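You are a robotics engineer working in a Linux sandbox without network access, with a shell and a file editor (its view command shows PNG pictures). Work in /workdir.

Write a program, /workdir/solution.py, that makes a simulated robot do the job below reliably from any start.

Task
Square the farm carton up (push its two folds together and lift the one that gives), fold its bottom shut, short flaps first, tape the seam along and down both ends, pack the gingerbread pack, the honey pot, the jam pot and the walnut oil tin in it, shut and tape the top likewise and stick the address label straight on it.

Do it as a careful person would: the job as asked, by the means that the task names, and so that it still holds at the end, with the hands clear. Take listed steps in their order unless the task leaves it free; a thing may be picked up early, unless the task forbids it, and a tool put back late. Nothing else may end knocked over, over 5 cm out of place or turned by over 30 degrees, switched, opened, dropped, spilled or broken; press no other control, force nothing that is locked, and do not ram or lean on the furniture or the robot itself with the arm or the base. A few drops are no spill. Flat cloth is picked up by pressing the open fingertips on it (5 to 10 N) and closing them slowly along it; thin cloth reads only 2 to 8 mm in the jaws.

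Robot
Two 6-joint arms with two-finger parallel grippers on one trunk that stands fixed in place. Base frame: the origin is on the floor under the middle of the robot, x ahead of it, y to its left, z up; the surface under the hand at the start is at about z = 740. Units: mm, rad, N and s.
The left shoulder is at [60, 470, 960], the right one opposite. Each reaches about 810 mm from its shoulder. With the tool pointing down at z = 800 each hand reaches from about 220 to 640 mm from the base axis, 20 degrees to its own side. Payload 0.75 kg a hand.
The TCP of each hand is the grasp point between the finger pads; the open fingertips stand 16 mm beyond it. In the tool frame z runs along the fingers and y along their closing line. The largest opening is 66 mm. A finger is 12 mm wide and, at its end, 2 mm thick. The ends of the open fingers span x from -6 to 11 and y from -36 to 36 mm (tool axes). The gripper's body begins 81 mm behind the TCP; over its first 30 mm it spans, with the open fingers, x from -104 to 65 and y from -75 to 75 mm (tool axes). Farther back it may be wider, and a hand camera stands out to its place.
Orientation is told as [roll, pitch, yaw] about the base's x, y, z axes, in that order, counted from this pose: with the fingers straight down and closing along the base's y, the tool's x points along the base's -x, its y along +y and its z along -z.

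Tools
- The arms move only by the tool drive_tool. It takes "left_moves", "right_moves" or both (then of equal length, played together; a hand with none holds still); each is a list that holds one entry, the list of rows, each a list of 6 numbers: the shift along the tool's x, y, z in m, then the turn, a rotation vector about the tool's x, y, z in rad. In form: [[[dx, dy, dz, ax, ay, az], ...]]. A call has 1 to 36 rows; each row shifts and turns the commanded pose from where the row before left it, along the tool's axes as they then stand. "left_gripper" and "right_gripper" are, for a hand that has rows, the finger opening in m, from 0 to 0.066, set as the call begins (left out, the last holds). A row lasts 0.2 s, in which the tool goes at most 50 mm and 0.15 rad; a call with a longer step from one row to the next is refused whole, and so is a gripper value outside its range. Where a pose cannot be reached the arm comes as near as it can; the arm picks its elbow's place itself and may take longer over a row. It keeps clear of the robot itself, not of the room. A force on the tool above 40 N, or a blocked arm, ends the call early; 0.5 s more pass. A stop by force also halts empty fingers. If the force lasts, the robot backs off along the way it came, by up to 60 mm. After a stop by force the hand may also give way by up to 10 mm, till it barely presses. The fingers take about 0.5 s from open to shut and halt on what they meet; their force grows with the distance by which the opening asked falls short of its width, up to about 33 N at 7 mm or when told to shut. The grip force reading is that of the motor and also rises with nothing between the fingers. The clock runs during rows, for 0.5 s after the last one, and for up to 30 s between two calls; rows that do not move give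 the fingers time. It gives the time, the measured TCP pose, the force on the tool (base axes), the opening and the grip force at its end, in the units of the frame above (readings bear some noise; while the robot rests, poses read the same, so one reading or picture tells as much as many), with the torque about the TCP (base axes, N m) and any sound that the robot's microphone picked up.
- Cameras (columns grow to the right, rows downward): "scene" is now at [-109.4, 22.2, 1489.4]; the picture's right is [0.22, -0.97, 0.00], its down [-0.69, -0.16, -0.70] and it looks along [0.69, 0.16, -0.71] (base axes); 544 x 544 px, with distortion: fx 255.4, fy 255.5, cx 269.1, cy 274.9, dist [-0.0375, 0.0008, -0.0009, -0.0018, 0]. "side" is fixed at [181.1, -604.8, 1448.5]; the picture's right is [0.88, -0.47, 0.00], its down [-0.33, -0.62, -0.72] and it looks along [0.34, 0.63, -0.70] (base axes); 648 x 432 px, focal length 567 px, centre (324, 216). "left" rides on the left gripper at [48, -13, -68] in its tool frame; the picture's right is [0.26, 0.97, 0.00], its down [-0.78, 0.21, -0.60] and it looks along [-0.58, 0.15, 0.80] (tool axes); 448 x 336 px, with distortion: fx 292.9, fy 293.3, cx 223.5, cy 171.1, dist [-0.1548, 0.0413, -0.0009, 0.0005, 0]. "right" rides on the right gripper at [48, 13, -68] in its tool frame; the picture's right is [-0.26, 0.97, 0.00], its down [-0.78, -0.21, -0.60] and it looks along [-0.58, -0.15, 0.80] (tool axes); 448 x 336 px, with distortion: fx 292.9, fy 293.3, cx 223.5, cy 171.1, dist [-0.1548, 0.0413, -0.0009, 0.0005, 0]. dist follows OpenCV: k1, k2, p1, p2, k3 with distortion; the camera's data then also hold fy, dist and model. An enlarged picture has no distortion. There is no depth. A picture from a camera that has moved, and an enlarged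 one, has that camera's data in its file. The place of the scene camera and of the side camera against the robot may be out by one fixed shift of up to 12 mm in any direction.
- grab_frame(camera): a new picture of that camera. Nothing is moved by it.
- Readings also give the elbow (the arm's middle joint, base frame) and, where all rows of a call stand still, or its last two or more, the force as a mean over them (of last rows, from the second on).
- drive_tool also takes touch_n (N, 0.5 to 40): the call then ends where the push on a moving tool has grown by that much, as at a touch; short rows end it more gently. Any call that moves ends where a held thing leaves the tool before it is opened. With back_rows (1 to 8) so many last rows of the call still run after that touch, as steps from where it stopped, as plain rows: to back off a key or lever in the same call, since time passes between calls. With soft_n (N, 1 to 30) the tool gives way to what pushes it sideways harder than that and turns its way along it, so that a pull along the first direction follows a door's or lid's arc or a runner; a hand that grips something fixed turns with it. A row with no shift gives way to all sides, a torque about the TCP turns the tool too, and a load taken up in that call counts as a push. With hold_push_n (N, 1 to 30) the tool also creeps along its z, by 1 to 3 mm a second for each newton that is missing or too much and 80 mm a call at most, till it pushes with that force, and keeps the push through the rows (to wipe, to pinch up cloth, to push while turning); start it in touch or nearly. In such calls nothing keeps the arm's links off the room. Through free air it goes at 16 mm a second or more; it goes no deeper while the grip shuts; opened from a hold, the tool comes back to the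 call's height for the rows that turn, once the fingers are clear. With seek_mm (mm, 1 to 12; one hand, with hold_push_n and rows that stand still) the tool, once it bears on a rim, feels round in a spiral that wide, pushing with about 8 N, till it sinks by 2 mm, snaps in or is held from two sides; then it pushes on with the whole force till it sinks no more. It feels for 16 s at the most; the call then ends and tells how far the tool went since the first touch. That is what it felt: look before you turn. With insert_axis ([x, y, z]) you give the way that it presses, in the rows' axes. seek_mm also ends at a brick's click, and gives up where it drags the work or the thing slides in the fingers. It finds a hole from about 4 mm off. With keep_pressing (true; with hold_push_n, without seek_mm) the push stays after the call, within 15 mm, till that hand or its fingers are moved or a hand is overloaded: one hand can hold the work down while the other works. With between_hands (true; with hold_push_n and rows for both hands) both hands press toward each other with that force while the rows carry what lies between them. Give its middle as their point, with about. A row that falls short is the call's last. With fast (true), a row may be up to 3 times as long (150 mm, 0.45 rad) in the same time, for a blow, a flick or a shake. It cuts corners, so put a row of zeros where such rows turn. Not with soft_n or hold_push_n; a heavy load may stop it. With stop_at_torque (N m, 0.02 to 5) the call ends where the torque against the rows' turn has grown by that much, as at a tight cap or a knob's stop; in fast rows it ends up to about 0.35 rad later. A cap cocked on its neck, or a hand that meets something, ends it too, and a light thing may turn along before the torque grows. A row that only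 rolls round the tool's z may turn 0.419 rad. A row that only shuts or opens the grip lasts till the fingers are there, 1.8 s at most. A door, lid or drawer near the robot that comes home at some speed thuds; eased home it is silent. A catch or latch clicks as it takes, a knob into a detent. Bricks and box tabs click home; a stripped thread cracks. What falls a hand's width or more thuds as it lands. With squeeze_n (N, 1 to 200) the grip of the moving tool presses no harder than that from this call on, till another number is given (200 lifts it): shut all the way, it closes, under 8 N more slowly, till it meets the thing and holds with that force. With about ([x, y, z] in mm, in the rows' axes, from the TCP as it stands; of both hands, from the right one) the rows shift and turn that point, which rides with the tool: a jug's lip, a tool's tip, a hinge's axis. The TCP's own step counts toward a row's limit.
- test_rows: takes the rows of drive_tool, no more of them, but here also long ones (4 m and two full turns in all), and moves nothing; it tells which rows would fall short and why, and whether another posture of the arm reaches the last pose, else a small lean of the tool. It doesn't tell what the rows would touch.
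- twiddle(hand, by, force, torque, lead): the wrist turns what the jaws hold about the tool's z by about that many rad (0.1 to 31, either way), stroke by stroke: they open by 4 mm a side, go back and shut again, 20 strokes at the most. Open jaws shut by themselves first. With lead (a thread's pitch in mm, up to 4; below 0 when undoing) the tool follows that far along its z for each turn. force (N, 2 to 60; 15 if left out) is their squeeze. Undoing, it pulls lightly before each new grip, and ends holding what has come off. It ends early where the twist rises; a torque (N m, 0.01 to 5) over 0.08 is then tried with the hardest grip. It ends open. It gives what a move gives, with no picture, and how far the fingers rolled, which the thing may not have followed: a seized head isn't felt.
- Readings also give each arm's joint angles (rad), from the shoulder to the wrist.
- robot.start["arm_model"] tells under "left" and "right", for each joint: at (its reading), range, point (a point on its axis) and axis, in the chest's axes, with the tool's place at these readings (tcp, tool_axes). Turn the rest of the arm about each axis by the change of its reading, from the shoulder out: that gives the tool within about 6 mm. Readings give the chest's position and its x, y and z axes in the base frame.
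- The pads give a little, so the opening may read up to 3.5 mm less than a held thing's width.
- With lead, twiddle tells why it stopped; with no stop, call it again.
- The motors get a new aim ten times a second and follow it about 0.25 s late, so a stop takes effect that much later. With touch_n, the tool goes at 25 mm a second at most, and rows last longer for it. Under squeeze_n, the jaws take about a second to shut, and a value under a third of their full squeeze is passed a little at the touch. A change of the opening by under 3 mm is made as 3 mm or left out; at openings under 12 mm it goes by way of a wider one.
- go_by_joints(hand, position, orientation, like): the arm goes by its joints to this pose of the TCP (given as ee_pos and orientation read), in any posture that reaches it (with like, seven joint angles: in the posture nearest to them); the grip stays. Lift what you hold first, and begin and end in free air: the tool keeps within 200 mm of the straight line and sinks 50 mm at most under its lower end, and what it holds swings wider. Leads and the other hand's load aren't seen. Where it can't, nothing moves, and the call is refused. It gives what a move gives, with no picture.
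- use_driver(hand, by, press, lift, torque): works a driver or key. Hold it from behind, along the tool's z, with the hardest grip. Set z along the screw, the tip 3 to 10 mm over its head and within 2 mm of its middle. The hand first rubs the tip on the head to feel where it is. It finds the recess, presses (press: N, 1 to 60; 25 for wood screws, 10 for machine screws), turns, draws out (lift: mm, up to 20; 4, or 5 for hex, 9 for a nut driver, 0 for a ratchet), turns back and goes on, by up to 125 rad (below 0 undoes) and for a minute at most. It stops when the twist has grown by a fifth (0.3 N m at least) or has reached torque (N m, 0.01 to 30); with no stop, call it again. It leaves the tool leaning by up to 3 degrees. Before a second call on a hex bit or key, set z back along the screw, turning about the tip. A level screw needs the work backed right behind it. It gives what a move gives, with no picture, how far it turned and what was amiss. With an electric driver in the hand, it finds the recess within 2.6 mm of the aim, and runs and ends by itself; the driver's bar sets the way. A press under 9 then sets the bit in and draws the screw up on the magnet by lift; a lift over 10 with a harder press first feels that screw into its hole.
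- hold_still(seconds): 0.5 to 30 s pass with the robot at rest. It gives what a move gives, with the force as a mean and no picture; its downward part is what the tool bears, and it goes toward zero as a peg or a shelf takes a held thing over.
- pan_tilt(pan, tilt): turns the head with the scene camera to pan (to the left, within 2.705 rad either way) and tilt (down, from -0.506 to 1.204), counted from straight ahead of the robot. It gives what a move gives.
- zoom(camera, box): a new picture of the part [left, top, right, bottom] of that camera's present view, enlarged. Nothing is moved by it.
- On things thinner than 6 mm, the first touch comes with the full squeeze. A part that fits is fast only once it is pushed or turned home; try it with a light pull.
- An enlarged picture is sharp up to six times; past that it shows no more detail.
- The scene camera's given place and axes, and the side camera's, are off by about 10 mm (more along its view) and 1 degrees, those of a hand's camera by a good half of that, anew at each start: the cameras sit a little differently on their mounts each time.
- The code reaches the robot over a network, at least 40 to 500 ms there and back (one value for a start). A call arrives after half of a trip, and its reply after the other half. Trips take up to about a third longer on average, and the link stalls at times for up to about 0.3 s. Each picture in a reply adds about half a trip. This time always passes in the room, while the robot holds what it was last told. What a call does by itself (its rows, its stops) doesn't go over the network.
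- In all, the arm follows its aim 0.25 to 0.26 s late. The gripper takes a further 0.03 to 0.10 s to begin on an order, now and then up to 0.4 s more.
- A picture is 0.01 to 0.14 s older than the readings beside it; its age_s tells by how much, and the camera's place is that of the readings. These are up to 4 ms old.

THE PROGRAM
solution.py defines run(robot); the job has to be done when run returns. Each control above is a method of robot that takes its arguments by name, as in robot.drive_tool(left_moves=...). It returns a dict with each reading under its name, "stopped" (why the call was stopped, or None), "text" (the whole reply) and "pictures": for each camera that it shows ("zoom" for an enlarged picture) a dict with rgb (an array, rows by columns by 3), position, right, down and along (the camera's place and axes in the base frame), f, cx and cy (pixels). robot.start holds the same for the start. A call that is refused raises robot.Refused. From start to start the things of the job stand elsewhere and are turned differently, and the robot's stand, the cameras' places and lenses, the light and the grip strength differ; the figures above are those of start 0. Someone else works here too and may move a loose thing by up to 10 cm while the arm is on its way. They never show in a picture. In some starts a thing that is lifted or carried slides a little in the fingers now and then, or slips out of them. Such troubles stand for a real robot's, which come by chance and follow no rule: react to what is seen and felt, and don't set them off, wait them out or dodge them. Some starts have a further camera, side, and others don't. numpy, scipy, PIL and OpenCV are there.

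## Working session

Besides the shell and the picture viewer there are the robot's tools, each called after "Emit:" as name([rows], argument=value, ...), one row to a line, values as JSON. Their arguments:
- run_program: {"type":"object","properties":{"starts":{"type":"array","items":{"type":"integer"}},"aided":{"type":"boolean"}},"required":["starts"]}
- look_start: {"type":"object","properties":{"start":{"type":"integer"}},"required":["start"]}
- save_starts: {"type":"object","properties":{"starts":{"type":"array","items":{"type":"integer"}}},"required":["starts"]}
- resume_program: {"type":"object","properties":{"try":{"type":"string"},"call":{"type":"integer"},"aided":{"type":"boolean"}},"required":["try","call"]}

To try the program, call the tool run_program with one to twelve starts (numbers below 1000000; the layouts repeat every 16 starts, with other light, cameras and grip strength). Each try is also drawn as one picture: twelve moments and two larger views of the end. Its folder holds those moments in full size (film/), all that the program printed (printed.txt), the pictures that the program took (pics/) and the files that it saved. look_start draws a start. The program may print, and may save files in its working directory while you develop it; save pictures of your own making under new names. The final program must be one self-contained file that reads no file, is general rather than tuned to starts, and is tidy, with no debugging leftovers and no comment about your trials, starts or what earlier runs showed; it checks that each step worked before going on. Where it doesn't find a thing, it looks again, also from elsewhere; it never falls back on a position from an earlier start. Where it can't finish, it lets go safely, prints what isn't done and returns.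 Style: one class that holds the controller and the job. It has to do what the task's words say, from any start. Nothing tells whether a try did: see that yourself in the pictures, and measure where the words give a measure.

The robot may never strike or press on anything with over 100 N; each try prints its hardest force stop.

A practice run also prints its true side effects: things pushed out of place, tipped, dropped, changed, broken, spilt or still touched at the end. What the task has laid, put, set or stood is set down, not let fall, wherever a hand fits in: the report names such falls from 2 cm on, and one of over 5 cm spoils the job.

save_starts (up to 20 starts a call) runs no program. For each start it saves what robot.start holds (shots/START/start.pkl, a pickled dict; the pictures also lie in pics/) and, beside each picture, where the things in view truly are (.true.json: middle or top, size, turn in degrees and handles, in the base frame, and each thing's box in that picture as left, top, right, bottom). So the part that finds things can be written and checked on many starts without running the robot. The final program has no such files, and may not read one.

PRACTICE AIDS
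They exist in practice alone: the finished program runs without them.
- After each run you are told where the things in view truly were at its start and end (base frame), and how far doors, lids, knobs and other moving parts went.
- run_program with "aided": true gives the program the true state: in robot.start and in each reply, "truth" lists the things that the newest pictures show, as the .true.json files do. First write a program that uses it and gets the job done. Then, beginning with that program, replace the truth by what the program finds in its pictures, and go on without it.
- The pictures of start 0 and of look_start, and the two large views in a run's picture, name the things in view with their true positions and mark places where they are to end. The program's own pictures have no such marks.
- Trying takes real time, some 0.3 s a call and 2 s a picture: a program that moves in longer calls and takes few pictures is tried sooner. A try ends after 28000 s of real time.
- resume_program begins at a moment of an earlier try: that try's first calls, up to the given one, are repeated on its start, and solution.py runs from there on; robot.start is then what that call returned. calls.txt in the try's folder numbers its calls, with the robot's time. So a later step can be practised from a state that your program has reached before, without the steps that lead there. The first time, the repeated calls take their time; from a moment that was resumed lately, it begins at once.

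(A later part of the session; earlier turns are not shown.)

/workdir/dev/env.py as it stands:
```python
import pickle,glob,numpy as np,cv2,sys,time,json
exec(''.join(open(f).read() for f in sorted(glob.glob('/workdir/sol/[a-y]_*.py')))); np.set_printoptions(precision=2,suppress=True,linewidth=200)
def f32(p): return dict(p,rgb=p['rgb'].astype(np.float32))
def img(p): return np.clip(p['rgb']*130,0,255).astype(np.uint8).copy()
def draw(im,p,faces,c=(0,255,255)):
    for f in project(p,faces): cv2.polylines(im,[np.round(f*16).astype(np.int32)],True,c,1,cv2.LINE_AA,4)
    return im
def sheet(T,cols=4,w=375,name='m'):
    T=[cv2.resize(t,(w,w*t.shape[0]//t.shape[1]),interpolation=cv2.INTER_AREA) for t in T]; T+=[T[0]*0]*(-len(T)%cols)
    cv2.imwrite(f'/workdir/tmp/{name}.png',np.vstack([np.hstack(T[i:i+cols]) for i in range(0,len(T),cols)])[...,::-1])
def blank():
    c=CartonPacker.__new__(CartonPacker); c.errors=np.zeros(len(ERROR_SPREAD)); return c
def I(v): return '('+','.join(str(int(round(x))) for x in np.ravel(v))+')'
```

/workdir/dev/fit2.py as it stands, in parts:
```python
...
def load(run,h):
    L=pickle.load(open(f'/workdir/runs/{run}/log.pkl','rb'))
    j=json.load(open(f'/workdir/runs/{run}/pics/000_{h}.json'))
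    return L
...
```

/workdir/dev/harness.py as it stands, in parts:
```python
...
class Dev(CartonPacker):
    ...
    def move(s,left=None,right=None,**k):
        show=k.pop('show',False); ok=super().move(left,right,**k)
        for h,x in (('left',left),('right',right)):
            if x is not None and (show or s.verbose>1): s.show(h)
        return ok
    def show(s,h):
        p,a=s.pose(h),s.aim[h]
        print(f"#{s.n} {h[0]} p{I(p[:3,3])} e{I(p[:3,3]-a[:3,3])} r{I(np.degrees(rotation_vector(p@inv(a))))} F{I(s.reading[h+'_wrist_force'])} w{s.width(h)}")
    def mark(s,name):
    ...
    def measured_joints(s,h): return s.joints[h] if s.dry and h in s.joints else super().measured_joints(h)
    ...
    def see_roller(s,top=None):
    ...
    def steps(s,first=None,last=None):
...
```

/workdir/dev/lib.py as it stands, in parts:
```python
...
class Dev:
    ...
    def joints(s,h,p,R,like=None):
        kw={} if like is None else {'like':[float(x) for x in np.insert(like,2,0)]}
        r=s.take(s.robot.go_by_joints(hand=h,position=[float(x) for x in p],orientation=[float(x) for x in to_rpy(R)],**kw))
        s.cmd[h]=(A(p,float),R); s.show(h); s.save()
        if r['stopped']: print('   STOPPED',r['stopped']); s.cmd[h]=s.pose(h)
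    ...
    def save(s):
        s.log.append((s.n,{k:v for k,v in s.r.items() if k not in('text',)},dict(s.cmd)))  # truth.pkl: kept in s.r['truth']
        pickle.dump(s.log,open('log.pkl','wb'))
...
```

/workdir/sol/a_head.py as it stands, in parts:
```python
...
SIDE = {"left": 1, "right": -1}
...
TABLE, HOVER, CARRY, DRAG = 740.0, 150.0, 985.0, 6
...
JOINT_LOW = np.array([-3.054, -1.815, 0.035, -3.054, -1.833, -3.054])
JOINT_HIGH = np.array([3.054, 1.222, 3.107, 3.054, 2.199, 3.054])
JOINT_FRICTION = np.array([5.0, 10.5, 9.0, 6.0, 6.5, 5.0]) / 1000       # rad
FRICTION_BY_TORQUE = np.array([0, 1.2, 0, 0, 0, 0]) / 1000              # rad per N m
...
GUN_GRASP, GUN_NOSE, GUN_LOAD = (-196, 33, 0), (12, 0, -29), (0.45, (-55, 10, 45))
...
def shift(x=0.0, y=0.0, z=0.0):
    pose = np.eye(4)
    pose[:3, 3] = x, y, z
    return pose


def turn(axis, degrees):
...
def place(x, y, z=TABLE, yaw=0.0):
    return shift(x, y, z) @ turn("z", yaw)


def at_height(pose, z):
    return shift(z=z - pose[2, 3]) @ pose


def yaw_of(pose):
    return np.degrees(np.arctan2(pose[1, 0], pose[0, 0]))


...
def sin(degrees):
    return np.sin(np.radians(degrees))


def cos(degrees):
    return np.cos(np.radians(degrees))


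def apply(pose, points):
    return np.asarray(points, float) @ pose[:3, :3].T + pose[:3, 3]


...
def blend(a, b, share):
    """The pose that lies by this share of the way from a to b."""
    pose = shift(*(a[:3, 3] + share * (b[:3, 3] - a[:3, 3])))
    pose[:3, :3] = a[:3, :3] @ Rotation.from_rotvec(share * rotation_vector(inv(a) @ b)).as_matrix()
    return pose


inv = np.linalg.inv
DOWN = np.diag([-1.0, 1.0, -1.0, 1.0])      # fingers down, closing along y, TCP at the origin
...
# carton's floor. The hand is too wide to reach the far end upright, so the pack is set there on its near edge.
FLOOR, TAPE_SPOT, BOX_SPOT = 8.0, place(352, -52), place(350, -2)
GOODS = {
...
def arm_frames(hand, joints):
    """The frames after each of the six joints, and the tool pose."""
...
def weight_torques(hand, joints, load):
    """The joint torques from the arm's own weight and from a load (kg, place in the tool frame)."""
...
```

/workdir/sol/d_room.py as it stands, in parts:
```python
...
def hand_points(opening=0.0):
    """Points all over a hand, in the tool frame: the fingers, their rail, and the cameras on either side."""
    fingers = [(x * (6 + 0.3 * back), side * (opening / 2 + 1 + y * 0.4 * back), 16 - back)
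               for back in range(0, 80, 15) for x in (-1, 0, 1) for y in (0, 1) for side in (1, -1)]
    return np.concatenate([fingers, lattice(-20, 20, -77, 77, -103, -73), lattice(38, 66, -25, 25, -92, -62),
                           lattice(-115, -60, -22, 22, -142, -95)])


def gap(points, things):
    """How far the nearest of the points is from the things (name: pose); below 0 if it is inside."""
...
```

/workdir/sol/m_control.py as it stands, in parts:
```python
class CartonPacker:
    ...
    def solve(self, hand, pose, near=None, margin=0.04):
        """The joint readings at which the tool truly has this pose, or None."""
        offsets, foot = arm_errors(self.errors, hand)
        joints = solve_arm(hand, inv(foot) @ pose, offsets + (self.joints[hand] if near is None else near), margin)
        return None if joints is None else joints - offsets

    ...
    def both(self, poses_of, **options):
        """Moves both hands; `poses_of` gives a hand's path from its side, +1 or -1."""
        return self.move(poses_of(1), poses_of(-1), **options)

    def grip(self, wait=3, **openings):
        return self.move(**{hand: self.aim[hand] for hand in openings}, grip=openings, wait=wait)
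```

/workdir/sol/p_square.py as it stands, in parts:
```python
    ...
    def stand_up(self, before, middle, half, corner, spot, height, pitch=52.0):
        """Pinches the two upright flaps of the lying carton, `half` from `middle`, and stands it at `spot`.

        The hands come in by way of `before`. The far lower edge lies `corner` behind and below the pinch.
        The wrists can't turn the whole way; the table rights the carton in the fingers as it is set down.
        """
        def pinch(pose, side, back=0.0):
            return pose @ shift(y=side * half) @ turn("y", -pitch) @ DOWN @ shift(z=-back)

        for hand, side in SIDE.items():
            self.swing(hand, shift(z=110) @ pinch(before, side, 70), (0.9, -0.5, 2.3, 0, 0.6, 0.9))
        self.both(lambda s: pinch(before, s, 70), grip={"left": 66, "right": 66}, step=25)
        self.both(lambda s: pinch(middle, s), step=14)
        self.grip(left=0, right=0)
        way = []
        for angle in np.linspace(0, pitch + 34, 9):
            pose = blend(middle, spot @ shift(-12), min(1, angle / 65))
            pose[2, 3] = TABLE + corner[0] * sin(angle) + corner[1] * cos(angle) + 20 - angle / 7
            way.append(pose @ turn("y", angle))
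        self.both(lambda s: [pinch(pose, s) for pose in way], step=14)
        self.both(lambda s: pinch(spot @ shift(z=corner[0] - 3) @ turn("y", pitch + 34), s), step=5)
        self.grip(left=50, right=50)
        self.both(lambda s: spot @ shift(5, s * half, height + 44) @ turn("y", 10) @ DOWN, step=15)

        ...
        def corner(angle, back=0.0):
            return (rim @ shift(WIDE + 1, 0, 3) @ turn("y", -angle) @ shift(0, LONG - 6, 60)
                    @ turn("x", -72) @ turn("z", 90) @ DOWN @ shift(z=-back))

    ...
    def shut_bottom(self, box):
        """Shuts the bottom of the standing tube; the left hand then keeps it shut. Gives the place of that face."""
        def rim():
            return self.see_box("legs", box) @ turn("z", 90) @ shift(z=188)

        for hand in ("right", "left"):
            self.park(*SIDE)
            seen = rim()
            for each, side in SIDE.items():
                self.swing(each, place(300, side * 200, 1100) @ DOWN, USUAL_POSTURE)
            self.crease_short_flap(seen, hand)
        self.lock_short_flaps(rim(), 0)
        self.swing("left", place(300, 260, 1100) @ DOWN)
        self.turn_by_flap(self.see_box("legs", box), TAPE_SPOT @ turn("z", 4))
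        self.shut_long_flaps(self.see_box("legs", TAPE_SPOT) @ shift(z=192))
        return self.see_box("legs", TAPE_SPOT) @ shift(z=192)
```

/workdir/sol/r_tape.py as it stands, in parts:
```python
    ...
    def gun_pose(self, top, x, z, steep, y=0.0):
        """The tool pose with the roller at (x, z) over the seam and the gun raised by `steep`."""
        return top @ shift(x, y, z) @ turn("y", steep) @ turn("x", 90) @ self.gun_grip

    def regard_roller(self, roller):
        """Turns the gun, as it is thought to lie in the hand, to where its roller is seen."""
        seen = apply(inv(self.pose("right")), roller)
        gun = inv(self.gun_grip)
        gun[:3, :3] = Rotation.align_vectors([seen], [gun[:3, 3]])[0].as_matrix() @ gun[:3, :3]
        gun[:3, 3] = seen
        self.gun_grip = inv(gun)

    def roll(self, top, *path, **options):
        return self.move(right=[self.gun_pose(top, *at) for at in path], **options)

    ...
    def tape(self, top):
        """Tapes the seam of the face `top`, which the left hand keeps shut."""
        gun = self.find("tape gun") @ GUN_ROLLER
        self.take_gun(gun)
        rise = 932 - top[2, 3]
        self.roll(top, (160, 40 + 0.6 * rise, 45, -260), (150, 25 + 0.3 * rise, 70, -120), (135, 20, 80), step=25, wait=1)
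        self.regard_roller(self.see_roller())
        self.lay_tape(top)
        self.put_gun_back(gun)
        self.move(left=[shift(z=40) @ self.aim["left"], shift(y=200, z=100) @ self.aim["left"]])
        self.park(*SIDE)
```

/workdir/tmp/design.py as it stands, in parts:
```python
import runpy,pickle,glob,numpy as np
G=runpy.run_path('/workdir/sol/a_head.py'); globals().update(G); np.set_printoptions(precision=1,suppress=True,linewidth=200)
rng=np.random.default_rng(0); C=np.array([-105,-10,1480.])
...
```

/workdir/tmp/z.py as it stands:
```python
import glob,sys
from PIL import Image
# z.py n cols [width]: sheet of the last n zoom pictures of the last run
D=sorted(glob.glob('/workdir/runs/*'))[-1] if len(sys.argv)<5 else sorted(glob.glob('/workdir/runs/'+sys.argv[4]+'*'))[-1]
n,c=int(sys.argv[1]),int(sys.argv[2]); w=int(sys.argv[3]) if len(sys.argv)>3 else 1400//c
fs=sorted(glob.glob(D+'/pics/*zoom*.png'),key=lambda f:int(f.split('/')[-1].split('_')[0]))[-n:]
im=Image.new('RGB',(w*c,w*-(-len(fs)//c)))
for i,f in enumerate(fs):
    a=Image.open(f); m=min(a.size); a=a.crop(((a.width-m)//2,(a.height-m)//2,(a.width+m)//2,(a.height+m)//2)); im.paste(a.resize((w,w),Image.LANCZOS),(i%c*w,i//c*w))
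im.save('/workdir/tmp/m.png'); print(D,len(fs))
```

```bash
cd /workdir && python3 - <<'E'
s=open('sol/p_square.py').read()
a=s.index("        way = []\n        for angle in np.linspace(0, pitch + 34"); b=s.index("        self.grip(left=50, right=50)")
s=s[:a]+'''        most, way = pitch + 34, []
        for angle in np.linspace(0, most, 9):
            height_over = corner[0] * sin(angle) + corner[1] * cos(angle) + 20 - angle / 7
            way.append(at_height(blend(middle, spot, min(1, angle / 65)), TABLE + height_over) @ turn("y", angle))
        self.both(lambda s: [pinch(pose, s) for pose in way], step=14)
        edge = spot @ shift(corner[0] * cos(most) - corner[1] * sin(most), 0, -7)
        way = [edge @ turn("y", angle) @ shift(-corner[0], 0, corner[1]) @ turn("y", most - angle)
               for angle in np.linspace(most, 93, 4)]
        self.both(lambda s: [pinch(pose, s) for pose in way], step=6)
        way = [shift(z=18) @ way[-1]] + [spot @ shift(z=corner[0] + z) @ turn("y", most) for z in (12, 4, -3)]
        self.both(lambda s: [pinch(pose, s) for pose in way], step=12)
'''+s[b:]
open('sol/p_square.py','w').write(s)
E
dev/b 12 <<'E'
def run(robot):
    d=Dev(robot,'089_start12','squared')
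    d.steps('squared')
E
```

```text
DRY FAIL Failed("the left hand can't reach [383. 110. 993.]") ["run:d.steps('squared')", 'steps:try: S[k]()', 'stand:def stand(): s.box=s.stand_bottom_up(*s.see_tube(s.front))']
resume 089_start12 129
```

```bash
cd /workdir && python3 - <<'E'
s=open('sol/p_square.py').read()
s=s.replace('''@ turn("y", most - angle)
''','''@ turn("y", 2.5 * (most - angle) + most - angle)
''') if 0 else s
a=s.index("        way = [edge @ turn"); b=s.index("        self.grip(left=50, right=50)")
s=s[:a]+'''        way = [edge @ turn("y", angle) @ shift(-corner[0], 0, corner[1]) @ turn("y", 2.6 * (most - angle))
               for angle in np.linspace(most, 93, 4)]
        self.both(lambda s: [pinch(pose, s) for pose in way], step=6)
        way = [shift(z=18) @ way[-1]] + [spot @ shift(z=corner[0] + z) @ turn("y", 2.6 * most - 149) for z in (12, 4, -3)]
        self.both(lambda s: [pinch(pose, s) for pose in way], step=12)
'''+s[b:]
open('sol/p_square.py','w').write(s)
E
dev/b 12 -r
```

```text
dry ok
resume 089_start12 129
```

```bash
cd /workdir && python3 - <<'E'
s=open('sol/p_square.py').read()
a=s.index("        way = [edge @ turn"); b=s.index("        self.grip(left=50, right=50)")
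s=s[:a]+'''        way = [edge @ turn("y", angle) @ shift(-corner[0], 0, corner[1]) @ turn("y", held - angle)
               for angle, held in np.linspace((most, most), (93, pitch + 14), 4)]
        self.both(lambda s: [pinch(pose, s) for pose in way], step=6)
        way = [shift(z=18) @ way[-1]] + [spot @ shift(z=corner[0] + z) @ turn("y", pitch + 14) for z in (12, 4, -3)]
        self.both(lambda s: [pinch(pose, s) for pose in way], step=12)
'''+s[b:]
open('sol/p_square.py','w').write(s)
E
dev/b 12 -r
```

```text
dry ok
resume 089_start12 129
```

Emit:
resume_program(try="089_start12", call=129, aided=true)

```text
start 12: the program ran to its end; ended at 394 s after 94 calls; force stops 1, the hardest at 40 N; side effects: fp carton back bottom is still touched; fp carton front bottom is still touched; fp gun is still touched; picture: runs/090_start12/film.png
truly, at the start (base frame, mm): farm carton middle [400.0, -40.0, 742.0], turned -90.0 degrees; gingerbread pack middle [360.0, 322.0, 761.0], turned -69.0 degrees; farm carton inside top [350.0, -40.0, 823.0], turned -90.0 degrees; honey pot middle [310.0, -380.0, 769.0], turned -90.0 degrees; jam pot middle [384.0, -382.0, 769.0], turned -62.0 degrees; walnut oil tin middle [252.0, 181.0, 774.0], turned 102.0 degrees; address label middle [498.0, 200.0, 815.0], turned -90.0 degrees; label feeder middle [531.0, 200.0, 777.0], turned -90.0 degrees; farm carton left wall middle [400.0, -10.0, 748.0], turned to 2.0 degrees (shut 90.0, open 0.0); farm carton left bottom flap middle [308.0, -10.0, 748.0], turned to 0.0 degrees (shut 90.0, open 0.0); farm carton left top flap middle [492.0, -10.0, 748.0], turned to 0.0 degrees (shut 90.0, open 0.0); farm carton front bottom flap middle [304.0, -40.0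, 742.0], turned to 0.0 degrees (shut 90.0, open 0.0); farm carton front top flap middle [496.0, -40.0, 742.0], turned to 0.0 degrees (shut 90.0, open 0.0); farm carton back bottom flap middle [304.0, -200.0, 751.0], turned to 0.0 degrees (shut 90.0, open 0.0); farm carton back wall middle [400.0, -200.0, 751.0], turned to 178.0 degrees (shut 90.0, open 0.0); farm carton back top flap middle [496.0, -200.0, 751.0], turned to 0.0 degrees (shut 90.0, open 0.0)
truly, at the end (base frame, mm): farm carton middle [359.0, -138.0, 876.0], turned 5.0 degrees; gingerbread pack middle [360.0, 322.0, 761.0], turned -69.0 degrees; farm carton inside top [353.0, -56.0, 926.0], turned 5.0 degrees; honey pot middle [478.0, -631.0, 769.0], turned -90.0 degrees; jam pot middle [376.0, -630.0, 769.0], turned -62.0 degrees; walnut oil tin middle [300.0, 255.0, 774.0], turned 90.0 degrees; address label middle [498.0, 200.0, 815.0], turned -90.0 degrees; farm carton left bottom flap middle [285.0, -63.0, 928.0], turned to 89.7 degrees (shut 90.0, open 0.0); farm carton left wall middle [244.0, -65.0, 876.0], turned to 87.9 degrees (shut 90.0, open 0.0); red tape gun middle [532.0, -48.0, 1003.0], turned -94.0 degrees; farm carton front bottom flap middle [356.0, -97.0, 933.0], turned to 88.2 degrees (shut 90.0, open 0.0); farm carton back bottom flap middle [355.0, -15.0, 932.0], turned to 89.9 degrees (shut 90.0, open 0.0); farm carton back wall middle [352.0, 26.0, 876.0], turned to 92.1 degrees (shut 90.0, open 0.0); farm carton right bottom flap middle [426.0, -49.0, 928.0], turned to 89.7 degrees (shut 90.0, open 0.0); farm carton left top flap middle [244.0, -65.0, 784.0], turned to 0.0 degrees (shut 90.0, open 0.0); farm carton right wall middle [467.0, -47.0, 876.0], turned to 87.9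 degrees (shut 90.0, open 0.0)
truly, parts that move: farm carton left wall turns from 90 (shut) to 0 (open) degrees: 2 at the start, 2 to 130.4 on the way, 87.9 at the end; farm carton left bottom flap turns from 90 (shut) to 0 (open) degrees: 0 at the start, -0.3 to 116.1 on the way, 89.7 at the end; farm carton left top flap turns from 90 (shut) to 0 (open) degrees: 0 at the start, 0 to 0 on the way, 0 at the end; farm carton front bottom flap turns from 90 (shut) to 0 (open) degrees: 0 at the start, -8.8 to 90.3 on the way, 88.2 at the end; farm carton front top flap turns from 90 (shut) to 0 (open) degrees: 0 at the start, -0.6 to 1.1 on the way, 1 at the end; farm carton back bottom flap turns from 90 (shut) to 0 (open) degrees: 0 at the start, -10.3 to 90.3 on the way, 89.9 at the end; farm carton back wall turns from 90 (shut) to 0 (open) degrees: 178 at the start, 49.6 to 178 on the way, 92.1 at the end; farm carton back top flap turns from 90 (shut) to 0 (open) degrees: 0 at the start, 0 to 2.7 on the way, 1.3 at the end
  tube (403,-67,-4) (401,-72,-5) [71.5]
== standing 141
   145 legs (335,0,-89) lb=1 lw=89 rb=0 rw=89
   158 legs (342,2,-87) lb=1 lw=86 rb=60 rw=86
   169 legs (350,-6,-92) bb=-1 bw=94 fb=-1 ft=-0 lb=57 lt=0 lw=86 rb=58 rw=86
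   187 legs (350,-12,-91) bb=39 bt=2 bw=92 fb=-2 lb=84 lw=88 rb=88 rt=-0 rw=88
   193 legs (354,-53,4) bb=39 bw=92 fb=0 ft=0 lb=84 lt=0 lw=88 rb=88 rw=88
   209 legs (354,-55,5) bb=90 bt=2 bw=92 fb=89 ft=1 lb=90 lt=0 lw=88 rb=90
== shut 209
    roller (491,-53,942) -est (3,-10,-11) al 80 side 2.0
  #221 run/steps/tape/lay_tape STOPPED in row 4 (right hand): the force on the tool passed its limit at 40 N (the reading
FAILED taped stopped in row 4 (right hand): the force on the tool passed its limit at 40 N (the readings are from after the stop); the commanded pose is now the measured one ['<lambda>', 'tape', 'lay_tape', 'roll', 'move', 'move']
#221 l p(265,-62,953) e(0,0,0) r(0,0,0) F(0,-5,5) w55.4
#221 r p(512,-42,1068) e(0,0,0) r(0,0,0) F(-16,-10,-8) w21.7
     bb=90 bw=92 fb=88 lb=90 lt=0 lw=88 rb=90 rw=88 ('(359,-138,876)', 5.0, 90)
```

```bash
cd /workdir && ls runs/090_start12/pics | tail -8; tail -12 runs/090_start12/calls.txt | cut -c1-200; python3 - <<'E'
from PIL import Image
import glob
fs=sorted(glob.glob('/workdir/runs/090_start12/pics/*.png'))
z=[f for f in fs if 'zoom' in f][-2:]; s=[f for f in fs if 'side' in f][-1:]
im=Image.new('RGB',(1500,500))
for i,f in enumerate(z+s): im.paste(Image.open(f).resize((500,500) if 'zoom' in f else (500,333)),(500*i,0))
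im.save('/workdir/tmp/m.png')
E
```

```text
255_scene.json
255_scene.png
256_zoom.json
256_zoom.png
259_scene.json
259_scene.png
260_zoom.json
260_zoom.png
212 373.4 s drive_tool
213 375.3 s drive_tool
214 377.2 s drive_tool
215 381.7 s drive_tool
216 383.2 s drive_tool
217 389.7 s drive_tool
218 389.9 s grab_frame
219 390.2 s zoom
220 392.1 s drive_tool
221 393.5 s drive_tool
222 393.6 s grab_frame
223 393.9 s zoom
```

View /workdir/tmp/m.png

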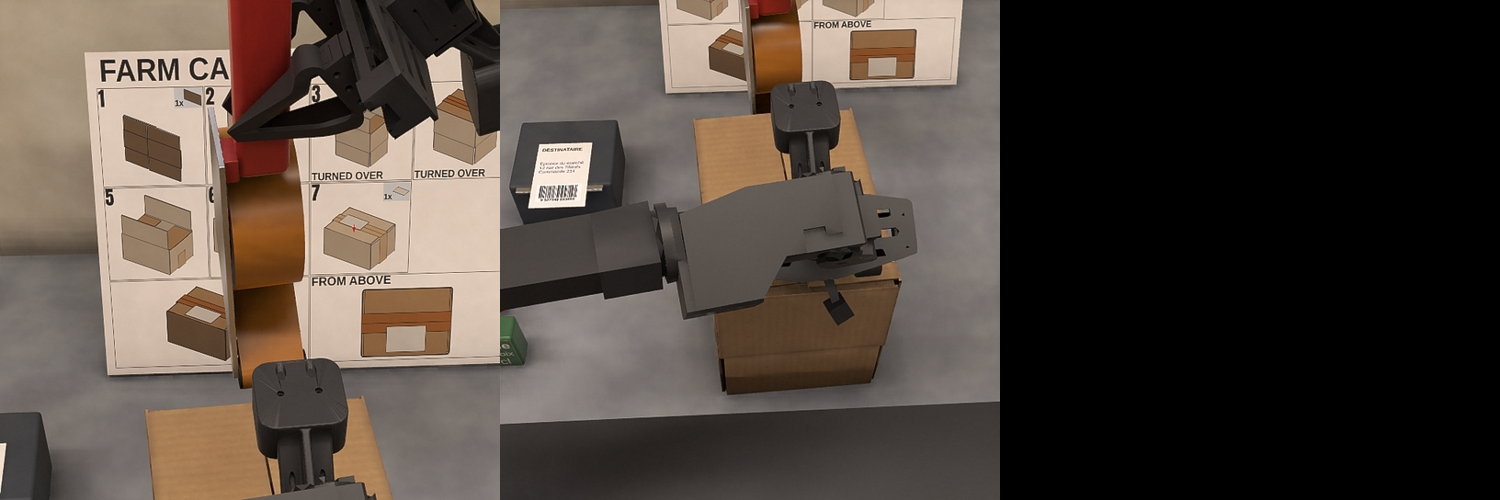

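```bash
cd /workdir && cat > tmp/t6.py <<'E'
exec(open('/workdir/dev/env.py').read())
n,state=pickle.load(open('/workdir/runs/090_start12/marks.pkl','rb'))['shut']
c=blank(); c.__dict__.update(pickle.loads(state))
c.gun_grip=shift(*GUN_GRASP) @ turn("y", -41) @ DOWN
def jac(h,q):
    fr,tool=arm_frames(h,q); ax=np.array([f[:3,i]*(-SIDE[h] if i==2 else 1) for f,i in zip(fr,(2,1,1,2,1,2))])
    return np.vstack([np.cross(ax,tool[:3,3]-fr[:,:3,3]).T/1000,ax.T])
for top in (c.top,place(352,-52,932),place(340,-65,932),place(340,-65,932,-8),place(340,-85,932),place(352,-15,853)):
    print(I([*top[:3,3],yaw_of(top)])); near=(0.6,0.5,0.8,0.65,1.26,2.07)
    for at in ((135,20,80),(132,-45,88),(100,-45,89),(112,12,86),(94,1,80),(-15,1,80)):
        q=c.solve('right',c.gun_pose(top,*at),near)
        if q is None: print(at,None); continue
        Ji=inv(jac('right',q).T); print('  ',at,q,'fric force',np.abs(Ji[:3])@np.array([.23,3.5,2.3,.07,.27,.05]))
E
python3 tmp/t6.py
```

```text
(354,-55,932,5)
   (135, 20, 80) [0.57 0.6  0.61 0.7  1.36 1.97] fric force [49.75 32.03 30.94]
   (132, -45, 88) [0.53 0.74 0.58 0.77 1.39 1.97] fric force [57.91 34.27 25.48]
   (100, -45, 89) [0.56 0.59 0.85 0.79 1.29 1.91] fric force [34.86 21.65 13.68]
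   (112, 12, 86) [0.56 0.66 0.53 0.73 1.45 2.05] fric force [61.91 38.93 38.  ]
   (94, 1, 80) [0.61 0.38 1.04 0.72 1.18 1.86] fric force [26.03 18.32 13.26]
   (-15, 1, 80) [0.76 0.05 1.51 0.69 0.98 1.9 ] fric force [16.56 15.74  8.87]
(352,-52,932,0)
   (135, 20, 80) [0.58 0.5  0.79 0.66 1.25 1.99] fric force [35.58 23.17 21.  ]
   (132, -45, 88) [0.53 0.62 0.8  0.75 1.26 1.96] fric force [38.05 22.35 15.1 ]
   (100, -45, 89) [0.56 0.51 1.   0.77 1.19 1.93] fric force [29.27 18.25 10.83]
   (112, 12, 86) [0.56 0.54 0.75 0.7  1.32 2.05] fric force [38.92 24.62 22.24]
   (94, 1, 80) [0.63 0.32 1.13 0.68 1.09 1.93] fric force [23.65 17.17 11.93]
   (-15, 1, 80) [0.8  0.03 1.54 0.61 0.9  2.02] fric force [15.75 16.11  8.79]
(340,-65,932,0)
   (135, 20, 80) [0.57 0.41 0.94 0.68 1.21 1.95] fric force [29.55 18.85 16.71]
   (132, -45, 88) [0.52 0.53 0.95 0.77 1.22 1.91] fric force [31.41 18.04 11.61]
   (100, -45, 89) [0.55 0.43 1.11 0.78 1.16 1.89] fric force [26.12 16.1   9.16]
   (112, 12, 86) [0.55 0.45 0.9  0.72 1.28 2.01] fric force [31.37 19.42 17.04]
   (94, 1, 80) [0.62 0.26 1.23 0.69 1.07 1.9 ] fric force [21.91 15.77 10.78]
   (-15, 1, 80) [ 0.8  -0.03  1.61  0.62  0.89  2.01] fric force [15.28 15.64  8.64]
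(340,-65,932,-8)
   (135, 20, 80) [0.57 0.3  1.11 0.62 1.08 2.03] fric force [24.61 15.89 13.49]
   (132, -45, 88) [0.51 0.41 1.16 0.75 1.08 1.95] fric force [25.71 14.59  8.74]
   (100, -45, 89) [0.54 0.33 1.28 0.76 1.03 1.96] fric force [22.89 14.14  8.54]
   (112, 12, 86) [0.55 0.33 1.09 0.67 1.14 2.07] fric force [25.54 15.89 13.3 ]
   (94, 1, 80) [0.63 0.17 1.35 0.62 0.95 2.02] fric force [20.02 14.9   9.84]
   (-15, 1, 80) [ 0.86 -0.06  1.64  0.47  0.79  2.24] fric force [14.25 16.15  8.7 ]
(340,-85,932,0)
   (135, 20, 80) [0.53 0.36 1.01 0.7  1.21 1.9 ] fric force [27.75 16.45 15.09]
   (132, -45, 88) [0.49 0.49 1.03 0.79 1.22 1.86] fric force [29.48 15.75 10.36]
   (100, -45, 89) [0.51 0.39 1.18 0.8  1.17 1.85] fric force [25.18 14.44  8.49]
   (112, 12, 86) [0.52 0.4  0.98 0.74 1.28 1.96] fric force [29.19 16.78 15.21]
   (94, 1, 80) [0.58 0.21 1.29 0.72 1.08 1.85] fric force [21.47 14.39 10.21]
   (-15, 1, 80) [ 0.76 -0.08  1.66  0.65  0.91  1.97] fric force [15.5  14.8   8.65]
(352,-15,853,0)
   (135, 20, 80) [0.64 0.54 0.99 0.7  1.02 1.89] fric force [28.16 20.83 10.03]
   (132, -45, 88) [0.59 0.7  0.92 0.79 1.07 1.86] fric force [32.59 21.77  8.32]
   (100, -45, 89) [0.62 0.61 1.09 0.82 1.01 1.83] fric force [26.49 18.75  8.23]
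   (112, 12, 86) [0.63 0.58 0.95 0.73 1.1  1.94] fric force [30.05 21.6  10.25]
   (94, 1, 80) [0.69 0.41 1.26 0.73 0.88 1.82] fric force [21.36 17.54  8.54]
   (-15, 1, 80) [0.87 0.15 1.65 0.71 0.67 1.9 ] fric force [14.75 16.95  9.14]
```

```bash
cd /workdir
cat > dev/strain.py <<'E'
# dry-run the whole job and print, per step and hand: worst friction force reading, least joint margin, least gap to platform
exec(open('/workdir/dev/env.py').read()); exec(open('/workdir/dev/harness.py').read())
import io,contextlib,os
os.chdir('/workdir/tmp')
KP=np.array([43,265,227,10,37,10])
def jac(h,q):
    fr,tool=arm_frames(h,q); ax=np.array([f[:3,i]*(-SIDE[h] if i==2 else 1) for f,i in zip(fr,(2,1,1,2,1,2))])
    return np.vstack([np.cross(ax,tool[:3,3]-fr[:,:3,3]).T/1000,ax.T])
HP=hand_points(30)
class S(Dev):
    def plan_rows(s,h,poses):
        st=super().plan_rows(h,poses)
        who=[f.name for f in traceback.extract_stack()[:-1] if f.name not in('move','both','grip','roll','<dictcomp>','flip_wrist','set_down')][-1]
        r=s.rec.setdefault((s.stage,who),{}).setdefault(h,[0,9,999,None,None])
        for pose,_,q,hd in st:
            own,car=weight_torques(h,q,s.load[h]); tau=KP*(JOINT_FRICTION+FRICTION_BY_TORQUE*np.abs(own+car))*hd
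            J=jac(h,q); F=np.linalg.norm(np.linalg.solve(J@J.T+1e-4*np.eye(6),J@(tau-car))[:3])
            m=np.minimum(q-JOINT_LOW,JOINT_HIGH-q)
            if F>r[0]: r[0]=F; r[3]=q
            if m.min()<r[1]: r[1]=m.min(); r[4]=m.argmin()+1
            r[2]=min(r[2],gap(apply(pose,HP),{'platform':place(0,0)}))
        return st
    def mark(s,name): s.stage=name
def strain(n=12,first=None,last=None,lim=0):
    class Fake:
        start=pickle.load(open('/workdir/shots/12/start.pkl','rb')); number=n
        def __getattr__(s,name): return lambda **k:{'stopped':None,'text':'','pictures':{'scene':None}}
    d=S(Fake()); d.rec={}; d.stage=''
    try:
        with contextlib.redirect_stdout(io.StringIO()): d.steps(first,last)
    except Failed as e: print('FAIL',e,[f.name for f in traceback.extract_tb(e.__traceback__)][2:])
    for (stage,who),r in d.rec.items():
        if max(v[0] for v in r.values())>lim or min(v[1] for v in r.values())<0.15 or min(v[2] for v in r.values())<25:
            print(f'{stage:9}{who:18}',*[f"{h[0]} F{v[0]:3.0f} j3={v[3][2]:.2f} m{v[1]:.2f}(j{v[4]}) gap{v[2]:4.0f} |" for h,v in r.items()])
if __name__=='__main__' and len(sys.argv)>1:
    for a in sys.argv[2:]: exec(a)
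    strain(int(sys.argv[1]),lim=20)
E
python3 dev/strain.py 12; python3 dev/strain.py 12 "TAPE_SPOT=place(345,-60,TABLE,-12)"
```

```text
         move_aside         r F 29 j3=1.42 m0.60(j2) gap 176 | l F 21 j3=1.95 m0.44(j6) gap  62 |
         drag               l F 26 j3=1.66 m0.54(j2) gap  54 | r F 23 j3=2.44 m0.67(j3) gap  54 |
         pry_open           l F 24 j3=1.84 m0.54(j2) gap 114 | r F 22 j3=2.27 m0.78(j2) gap 114 |
         overfold           r F 22 j3=1.91 m0.84(j3) gap 114 | l F 24 j3=1.85 m0.53(j2) gap 114 |
squared  stand_up           l F 64 j3=0.70 m0.11(j5) gap   9 | r F 64 j3=0.70 m0.11(j5) gap   9 |
standing crease_short_flap  l F 31 j3=1.26 m0.22(j6) gap 119 | r F 31 j3=1.26 m0.22(j6) gap 119 |
standing lock_short_flaps   l F 23 j3=1.90 m0.57(j4) gap 112 | r F 38 j3=1.10 m0.33(j6) gap 146 |
standing turn_by_flap       r F 63 j3=0.70 m0.29(j6) gap 142 |
standing shut_long_flaps    l F 24 j3=1.74 m0.60(j5) gap 115 | r F 32 j3=1.23 m0.52(j5) gap 149 |
standing hold_seam          l F 42 j3=1.01 m0.54(j2) gap 117 | r F 23 j3=1.80 m0.84(j5) gap 168 |
shut     take_gun           r F 26 j3=2.24 m0.83(j5) gap 121 |
shut     tape               r F 61 j3=0.79 m0.71(j5) gap 299 | l F 24 j3=1.73 m0.92(j2) gap 159 |
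shut     lay_tape           r F 61 j3=0.79 m0.60(j2) gap 163 | l F 39 j3=1.06 m0.54(j2) gap 131 |
shut     put_gun_back       r F 26 j3=1.68 m0.62(j5) gap 121 |
taped    tip_over           l F 30 j3=1.38 m0.42(j2) gap  80 | r F 27 j3=1.53 m0.50(j2) gap  80 |
taped    stand_up           l F 52 j3=0.84 m0.30(j5) gap  17 | r F 50 j3=0.87 m0.31(j5) gap  17 |
over     splay_long_flaps   l F 29 j3=1.42 m0.74(j5) gap 137 | r F 28 j3=1.44 m0.75(j5) gap 137 |
over     pack               l F 60 j3=0.75 m0.26(j6) gap  96 | r F 49 j3=0.88 m0.33(j2) gap 102 |
packed   shut_top           l F 26 j3=1.55 m0.64(j2) gap  20 | r F 57 j3=0.78 m0.43(j2) gap 119 |
packed   hold_seam          l F 29 j3=1.45 m0.62(j2) gap  50 | r F 24 j3=1.76 m0.77(j2) gap 131 |
topshut  take_gun           r F 26 j3=2.24 m0.83(j5) gap 121 |
topshut  tape               r F 51 j3=0.94 m0.65(j2) gap 275 | l F 22 j3=2.01 m0.82(j3) gap  98 |
topshut  lay_tape           r F 56 j3=0.86 m0.49(j2) gap  84 | l F 27 j3=1.51 m0.64(j2) gap  59 |
topshut  put_gun_back       r F 26 j3=1.68 m0.62(j5) gap 121 |
taped2   take_label         l F 23 j3=2.05 m0.66(j2) gap  99 |
taped2   lay_label          l F 26 j3=1.62 m0.53(j5) gap   6 | r F 41 j3=1.03 m0.43(j2) gap 104 |
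         move_aside         r F 29 j3=1.42 m0.60(j2) gap 176 | l F 21 j3=1.95 m0.44(j6) gap  62 |
         drag               l F 26 j3=1.66 m0.54(j2) gap  54 | r F 23 j3=2.44 m0.67(j3) gap  54 |
         pry_open           l F 24 j3=1.84 m0.54(j2) gap 114 | r F 22 j3=2.27 m0.78(j2) gap 114 |
         overfold           r F 22 j3=1.91 m0.84(j3) gap 114 | l F 24 j3=1.85 m0.53(j2) gap 114 |
squared  stand_up           l F 64 j3=0.70 m0.11(j5) gap   9 | r F 64 j3=0.70 m0.11(j5) gap   9 |
standing crease_short_flap  l F 31 j3=1.26 m0.22(j6) gap 119 | r F 31 j3=1.26 m0.22(j6) gap 119 |
standing lock_short_flaps   l F 23 j3=1.90 m0.57(j4) gap 112 | r F 38 j3=1.10 m0.33(j6) gap 146 |
standing turn_by_flap       r F 63 j3=0.70 m0.29(j6) gap 142 |
standing shut_long_flaps    l F 24 j3=1.72 m0.59(j5) gap 118 | r F 28 j3=1.36 m0.56(j5) gap 136 |
standing hold_seam          l F 34 j3=1.22 m0.65(j2) gap 118 | r F 21 j3=1.96 m1.02(j5) gap 157 |
shut     take_gun           r F 26 j3=2.24 m0.83(j5) gap 121 |
shut     tape               r F 39 j3=1.14 m0.77(j5) gap 275 | l F 25 j3=1.62 m0.85(j2) gap 165 |
shut     lay_tape           r F 36 j3=1.14 m0.39(j6) gap 163 | l F 33 j3=1.23 m0.66(j2) gap 125 |
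shut     put_gun_back       r F 26 j3=1.68 m0.62(j5) gap 121 |
taped    tip_over           l F 30 j3=1.38 m0.42(j2) gap 105 | r F 27 j3=1.53 m0.39(j4) gap  45 |
taped    stand_up           l F 52 j3=0.84 m0.30(j5) gap  17 | r F 50 j3=0.87 m0.31(j5) gap  17 |
over     splay_long_flaps   l F 29 j3=1.42 m0.74(j5) gap 137 | r F 28 j3=1.44 m0.75(j5) gap 137 |
over     pack               l F 60 j3=0.75 m0.26(j6) gap  96 | r F 49 j3=0.88 m0.33(j2) gap 102 |
packed   shut_top           l F 26 j3=1.55 m0.64(j2) gap  20 | r F 57 j3=0.78 m0.43(j2) gap 119 |
packed   hold_seam          l F 29 j3=1.45 m0.62(j2) gap  50 | r F 24 j3=1.76 m0.77(j2) gap 131 |
topshut  take_gun           r F 26 j3=2.24 m0.83(j5) gap 121 |
topshut  tape               r F 51 j3=0.94 m0.65(j2) gap 275 | l F 22 j3=2.01 m0.82(j3) gap  98 |
topshut  lay_tape           r F 56 j3=0.86 m0.49(j2) gap  84 | l F 27 j3=1.51 m0.64(j2) gap  59 |
topshut  put_gun_back       r F 26 j3=1.68 m0.62(j5) gap 121 |
taped2   take_label         l F 23 j3=2.05 m0.66(j2) gap  99 |
taped2   lay_label          l F 26 j3=1.62 m0.53(j5) gap   6 | r F 41 j3=1.03 m0.43(j2) gap 104 |
```

```bash
cd /workdir && python3 - <<'E'
s=open('dev/harness.py').read()
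s=s.replace('''            if x is not None and (show or s.verbose>1): s.show(h)
''','''            if x is not None and (show or s.verbose>1): s.show(h)
            if x is not None and not s.dry:
                who=[f.name for f in traceback.extract_stack()[:-1] if f.name not in('move','both','grip','roll','flip_wrist','set_down')][-1]
                with open('forces.pkl','ab') as f: pickle.dump((s.n,who,h,s.measured_joints(h),s.joints[h],s.heading[h],s.load[h],s.reading[h+'_wrist_force'],s.reading[h+'_moment'],s.pose(h),s.aim[h]),f)
''')
open('dev/harness.py','w').write(s)
s=open('sol/a_head.py').read()
s=s.replace("8.0, place(352, -52), place(350, -2)","8.0, place(345, -60, TABLE, -12), place(350, -2)")
open('sol/a_head.py','w').write(s)
s=open('sol/p_square.py').read()
s=s.replace('TAPE_SPOT @ turn("z", 4)','TAPE_SPOT')
open('sol/p_square.py','w').write(s)
s=open('sol/r_tape.py').read()
s=s.replace('''(150, 25 + 0.3 * rise, 70, -120), (135, 20, 80), step=25, wait=1)
        self.regard_roller(self.see_roller())
''','''(150, 25 + 0.3 * rise, 70, -140), (135, 25, 80, -70),
                  step=25, wait=1)
        self.regard_roller(self.see_roller())
        self.roll(top, (135, 20, 80), step=16)
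''')
open('sol/r_tape.py','w').write(s)
E
dev/b 12 <<'E'
def run(robot):
    d=Dev(robot,'090_start12','standing')
    d.steps('standing')
E
```

```text
dry ok
resume 090_start12 141
```

Emit:
resume_program(try="090_start12", call=141, aided=true)

```text
start 12: the program ran to its end; ended at 504 s after 123 calls; force stops 1, the hardest at 40 N; side effects: fp carton back top is still touched; fp carton front top is still touched; picture: runs/091_start12/film.png
truly, at the start (base frame, mm): farm carton middle [400.0, -40.0, 742.0], turned -90.0 degrees; gingerbread pack middle [360.0, 322.0, 761.0], turned -69.0 degrees; farm carton inside top [350.0, -40.0, 823.0], turned -90.0 degrees; honey pot middle [310.0, -380.0, 769.0], turned -90.0 degrees; jam pot middle [384.0, -382.0, 769.0], turned -62.0 degrees; walnut oil tin middle [252.0, 181.0, 774.0], turned 102.0 degrees; address label middle [498.0, 200.0, 815.0], turned -90.0 degrees; label feeder middle [531.0, 200.0, 777.0], turned -90.0 degrees; farm carton left wall middle [400.0, -10.0, 748.0], turned to 2.0 degrees (shut 90.0, open 0.0); farm carton left bottom flap middle [308.0, -10.0, 748.0], turned to 0.0 degrees (shut 90.0, open 0.0); farm carton left top flap middle [492.0, -10.0, 748.0], turned to 0.0 degrees (shut 90.0, open 0.0); farm carton front bottom flap middle [304.0, -40.0, 742.0], turned to 0.0 degrees (shut 90.0, open 0.0); farm carton front top flap middle [496.0, -40.0, 742.0], turned to 0.0 degrees (shut 90.0, open 0.0); farm carton back bottom flap middle [304.0, -200.0, 751.0], turned to 0.0 degrees (shut 90.0, open 0.0); farm carton back wall middle [400.0, -200.0, 751.0], turned to 178.0 degrees (shut 90.0, open 0.0); farm carton back top flap middle [496.0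, -200.0, 751.0], turned to 0.0 degrees (shut 90.0, open 0.0)
truly, at the end (base frame, mm): farm carton middle [404.0, -84.0, 836.0], turned -180.0 degrees; gingerbread pack middle [360.0, 322.0, 761.0], turned -69.0 degrees; farm carton inside top [423.0, -2.0, 790.0], turned -180.0 degrees; honey pot middle [478.0, -631.0, 769.0], turned -90.0 degrees; jam pot middle [376.0, -630.0, 769.0], turned -62.0 degrees; walnut oil tin middle [300.0, 255.0, 774.0], turned 90.0 degrees; address label middle [498.0, 200.0, 815.0], turned -90.0 degrees; farm carton front top flap middle [368.0, -86.0, 925.0], turned to -2.4 degrees (shut 90.0, open 0.0); farm carton back top flap middle [367.0, 81.0, 925.0], turned to -1.4 degrees (shut 90.0, open 0.0); farm carton back wall middle [404.0, 80.0, 836.0], turned to 90.1 degrees (shut 90.0, open 0.0); farm carton left top flap middle [472.0, -2.0, 964.0], turned to 0.0 degrees (shut 90.0, open 0.0); farm carton right top flap middle [266.0, -2.0, 879.0], turned to 0.1 degrees (shut 90.0, open 0.0); farm carton front bottom flap middle [426.0, -43.0, 783.0], turned to 88.3 degrees (shut 90.0, open 0.0); farm carton back bottom flap middle [426.0, 39.0, 783.0], turned to 88.3 degrees (shut 90.0, open 0.0); farm carton left wall middle [508.0, -2.0, 879.0], turned to 89.9 degrees (shut 90.0, open 0.0); farm carton right wall middle [301.0, -2.0, 793.0], turned to 89.9 degrees (shut 90.0, open 0.0)
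truly, parts that move: farm carton left wall turns from 90 (shut) to 0 (open) degrees: 2 at the start, 2 to 92 on the way, 89.9 at the end; farm carton left bottom flap turns from 90 (shut) to 0 (open) degrees: 0 at the start, -0.3 to 115.5 on the way, 87.8 at the end; farm carton left top flap turns from 90 (shut) to 0 (open) degrees: 0 at the start, 0 to 0 on the way, 0 at the end; farm carton front bottom flap turns from 90 (shut) to 0 (open) degrees: 0 at the start, -9 to 90.3 on the way, 88.3 at the end; farm carton front top flap turns from 90 (shut) to 0 (open) degrees: 0 at the start, -2.4 to 2.3 on the way, -2.4 at the end; farm carton back bottom flap turns from 90 (shut) to 0 (open) degrees: 0 at the start, -9.7 to 90.3 on the way, 88.3 at the end; farm carton back wall turns from 90 (shut) to 0 (open) degrees: 178 at the start, 88 to 178 on the way, 90.1 at the end; farm carton back top flap turns from 90 (shut) to 0 (open) degrees: 0 at the start, -1.7 to 15.4 on the way, -1.4 at the end
   145 legs (335,0,-89) lb=1 lw=89 rb=0 rw=89
   158 legs (343,7,-85) lb=1 lw=87 rb=67 rw=87
   169 legs (350,3,-87) bb=-1 bw=94 fb=-1 ft=0 lb=57 lt=0 lw=86 rb=58 rw=86
   187 legs (350,-2,-86) bb=39 bt=2 bw=91 fb=-1 lb=85 lw=89 rb=87 rt=-0 rw=89
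   193 legs (345,-61,-12) bb=39 bw=91 fb=0 ft=0 lb=85 lt=0 lw=89 rb=87 rw=89
   209 legs (346,-62,-12) bb=90 bt=1 bw=92 fb=90 ft=1 lb=90 lt=0 lw=88 rb=90
== shut 209
    roller (459,-191,946) -est (-3,-31,-11) al 82 side 12.0
  #222 rip
  #223 rip
  #224 snap
== taped 242
  (unseen)
   244 legs (342,-67,-11) fb=50 rb=89
  (unseen)
   255 lying (400,-30,0) 
  #262 un/steps/turn_over/turn_upright/stand_up STOPPED in row 4 (left hand): the force on the tool passed its limit at 40 N (the readings
FAILED over stopped in row 4 (left hand): the force on the tool passed its limit at 40 N (the readings are from after the stop); the commanded pose is now the measured one ['turn_over', 'turn_upright', 'stand_up', 'both', 'move', 'move']
#262 l p(358,83,948) e(0,0,0) r(0,0,0) F(-12,9,-3) w2.7
#262 r p(358,-86,946) e(0,0,0) r(0,0,0) F(-8,-8,1) w2.4
     bb=88 bt=-1 bw=90 fb=88 ft=-2 lt=0 lw=90 rt=0 rw=90 ('(404,-84,836)', -180.0, 90)
```

```bash
cd /workdir && cat > tmp/t7.py <<'E'
exec(open('/workdir/dev/strain.py').read().split('HP=')[0])
R=[]
for fn in glob.glob('/workdir/runs/*/forces.pkl'):
    f=open(fn,'rb')
    while True:
        try: R.append(pickle.load(f))
        except EOFError: break
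print(len(R))
T=[];H=[];G=[]
for n,who,h,qm,q,hd,load,F,M,p,a in R:
    J=jac(h,qm); tau=J.T@np.r_[F,M]; own,car=weight_torques(h,q,load)
    T.append(tau-car); H.append(hd); G.append(own+car)
    if np.linalg.norm(F)>17: print(n,who,h[0],I(F),M,'j3',round(qm[2],2),(tau-car).round(2),hd.round(0))
T,H,G=map(np.array,(T,H,G))
for j in range(6):
    m=np.abs(H[:,j])>0.9; v=-T[m,j]*H[m,j]; print(j+1,np.percentile(v,[10,25,50,75,90]).round(2))
E
python3 tmp/t7.py; sed -n '/^26[0-3]/p;/^25[5-9]/p' runs/091_start12/calls.txt; python3 tmp/z.py 5 5 300
```

```text
98
188 turn_by_flap r (-6,-14,-8) [0.2, -0.16, 0.02] j3 0.68 [ 0.01  2.02  3.75 -0.1   2.92 -0.03] [ 1.  1. -1.  1.  1.  1.]
196 shut_long_flaps l (2,3,18) [0.14, 0.33, -0.29] j3 1.76 [-1.14 -8.95 -6.05  0.85 -0.83  0.01] [ 1.  1.  1.  1. -1. -1.]
203 hold_seam l (-5,15,7) [-0.11, 0.0, -0.01] j3 1.61 [-0.57 -3.76  1.6  -0.09  1.96  0.02] [ 1.  1. -1. -1.  1.  1.]
205 hold_seam l (-6,16,6) [0.14, -0.16, 0.06] j3 1.54 [-0.45 -3.29  2.01 -0.24  2.31 -0.05] [ 1.  1. -1. -1.  1.  1.]
222 lay_tape r (17,4,-1) [-0.28, -0.57, 0.1] j3 1.41 [-4.5  -0.   -4.06 -0.34 -3.55 -0.63] [ 1. -1.  1.  1. -1.  1.]
249 tip_over l (-8,20,6) [0.03, 0.15, -0.46] j3 1.39 [-3.34 -1.35  2.68 -1.91  3.15 -0.02] [-1.  1.  1.  1. -1. -1.]
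261 stand_up l (-5,10,14) [0.11, -0.42, -0.02] j3 0.84 [-0.98 -6.84 -1.63  0.15  2.64  0.01] [-1.  1. -1.  1.  1. -1.]
1 [-1.32 -0.57  0.07  0.48  1.13]
2 [-0.49  0.25  1.33  2.18  3.4 ]
3 [0.54 1.36 1.99 2.76 3.68]
4 [-0.51 -0.32 -0.02  0.18  0.74]
5 [-2.2  -1.61 -0.15  0.58  1.87]
6 [-0.07 -0.03 -0.    0.03  0.06]
255 486.6 s zoom
256 489.3 s go_by_joints
257 491.9 s go_by_joints
258 493.6 s drive_tool
259 495.3 s drive_tool
260 497.2 s drive_tool
261 501.7 s drive_tool
262 503.1 s drive_tool
263 503.2 s grab_frame
/workdir/runs/091_start12 5
```

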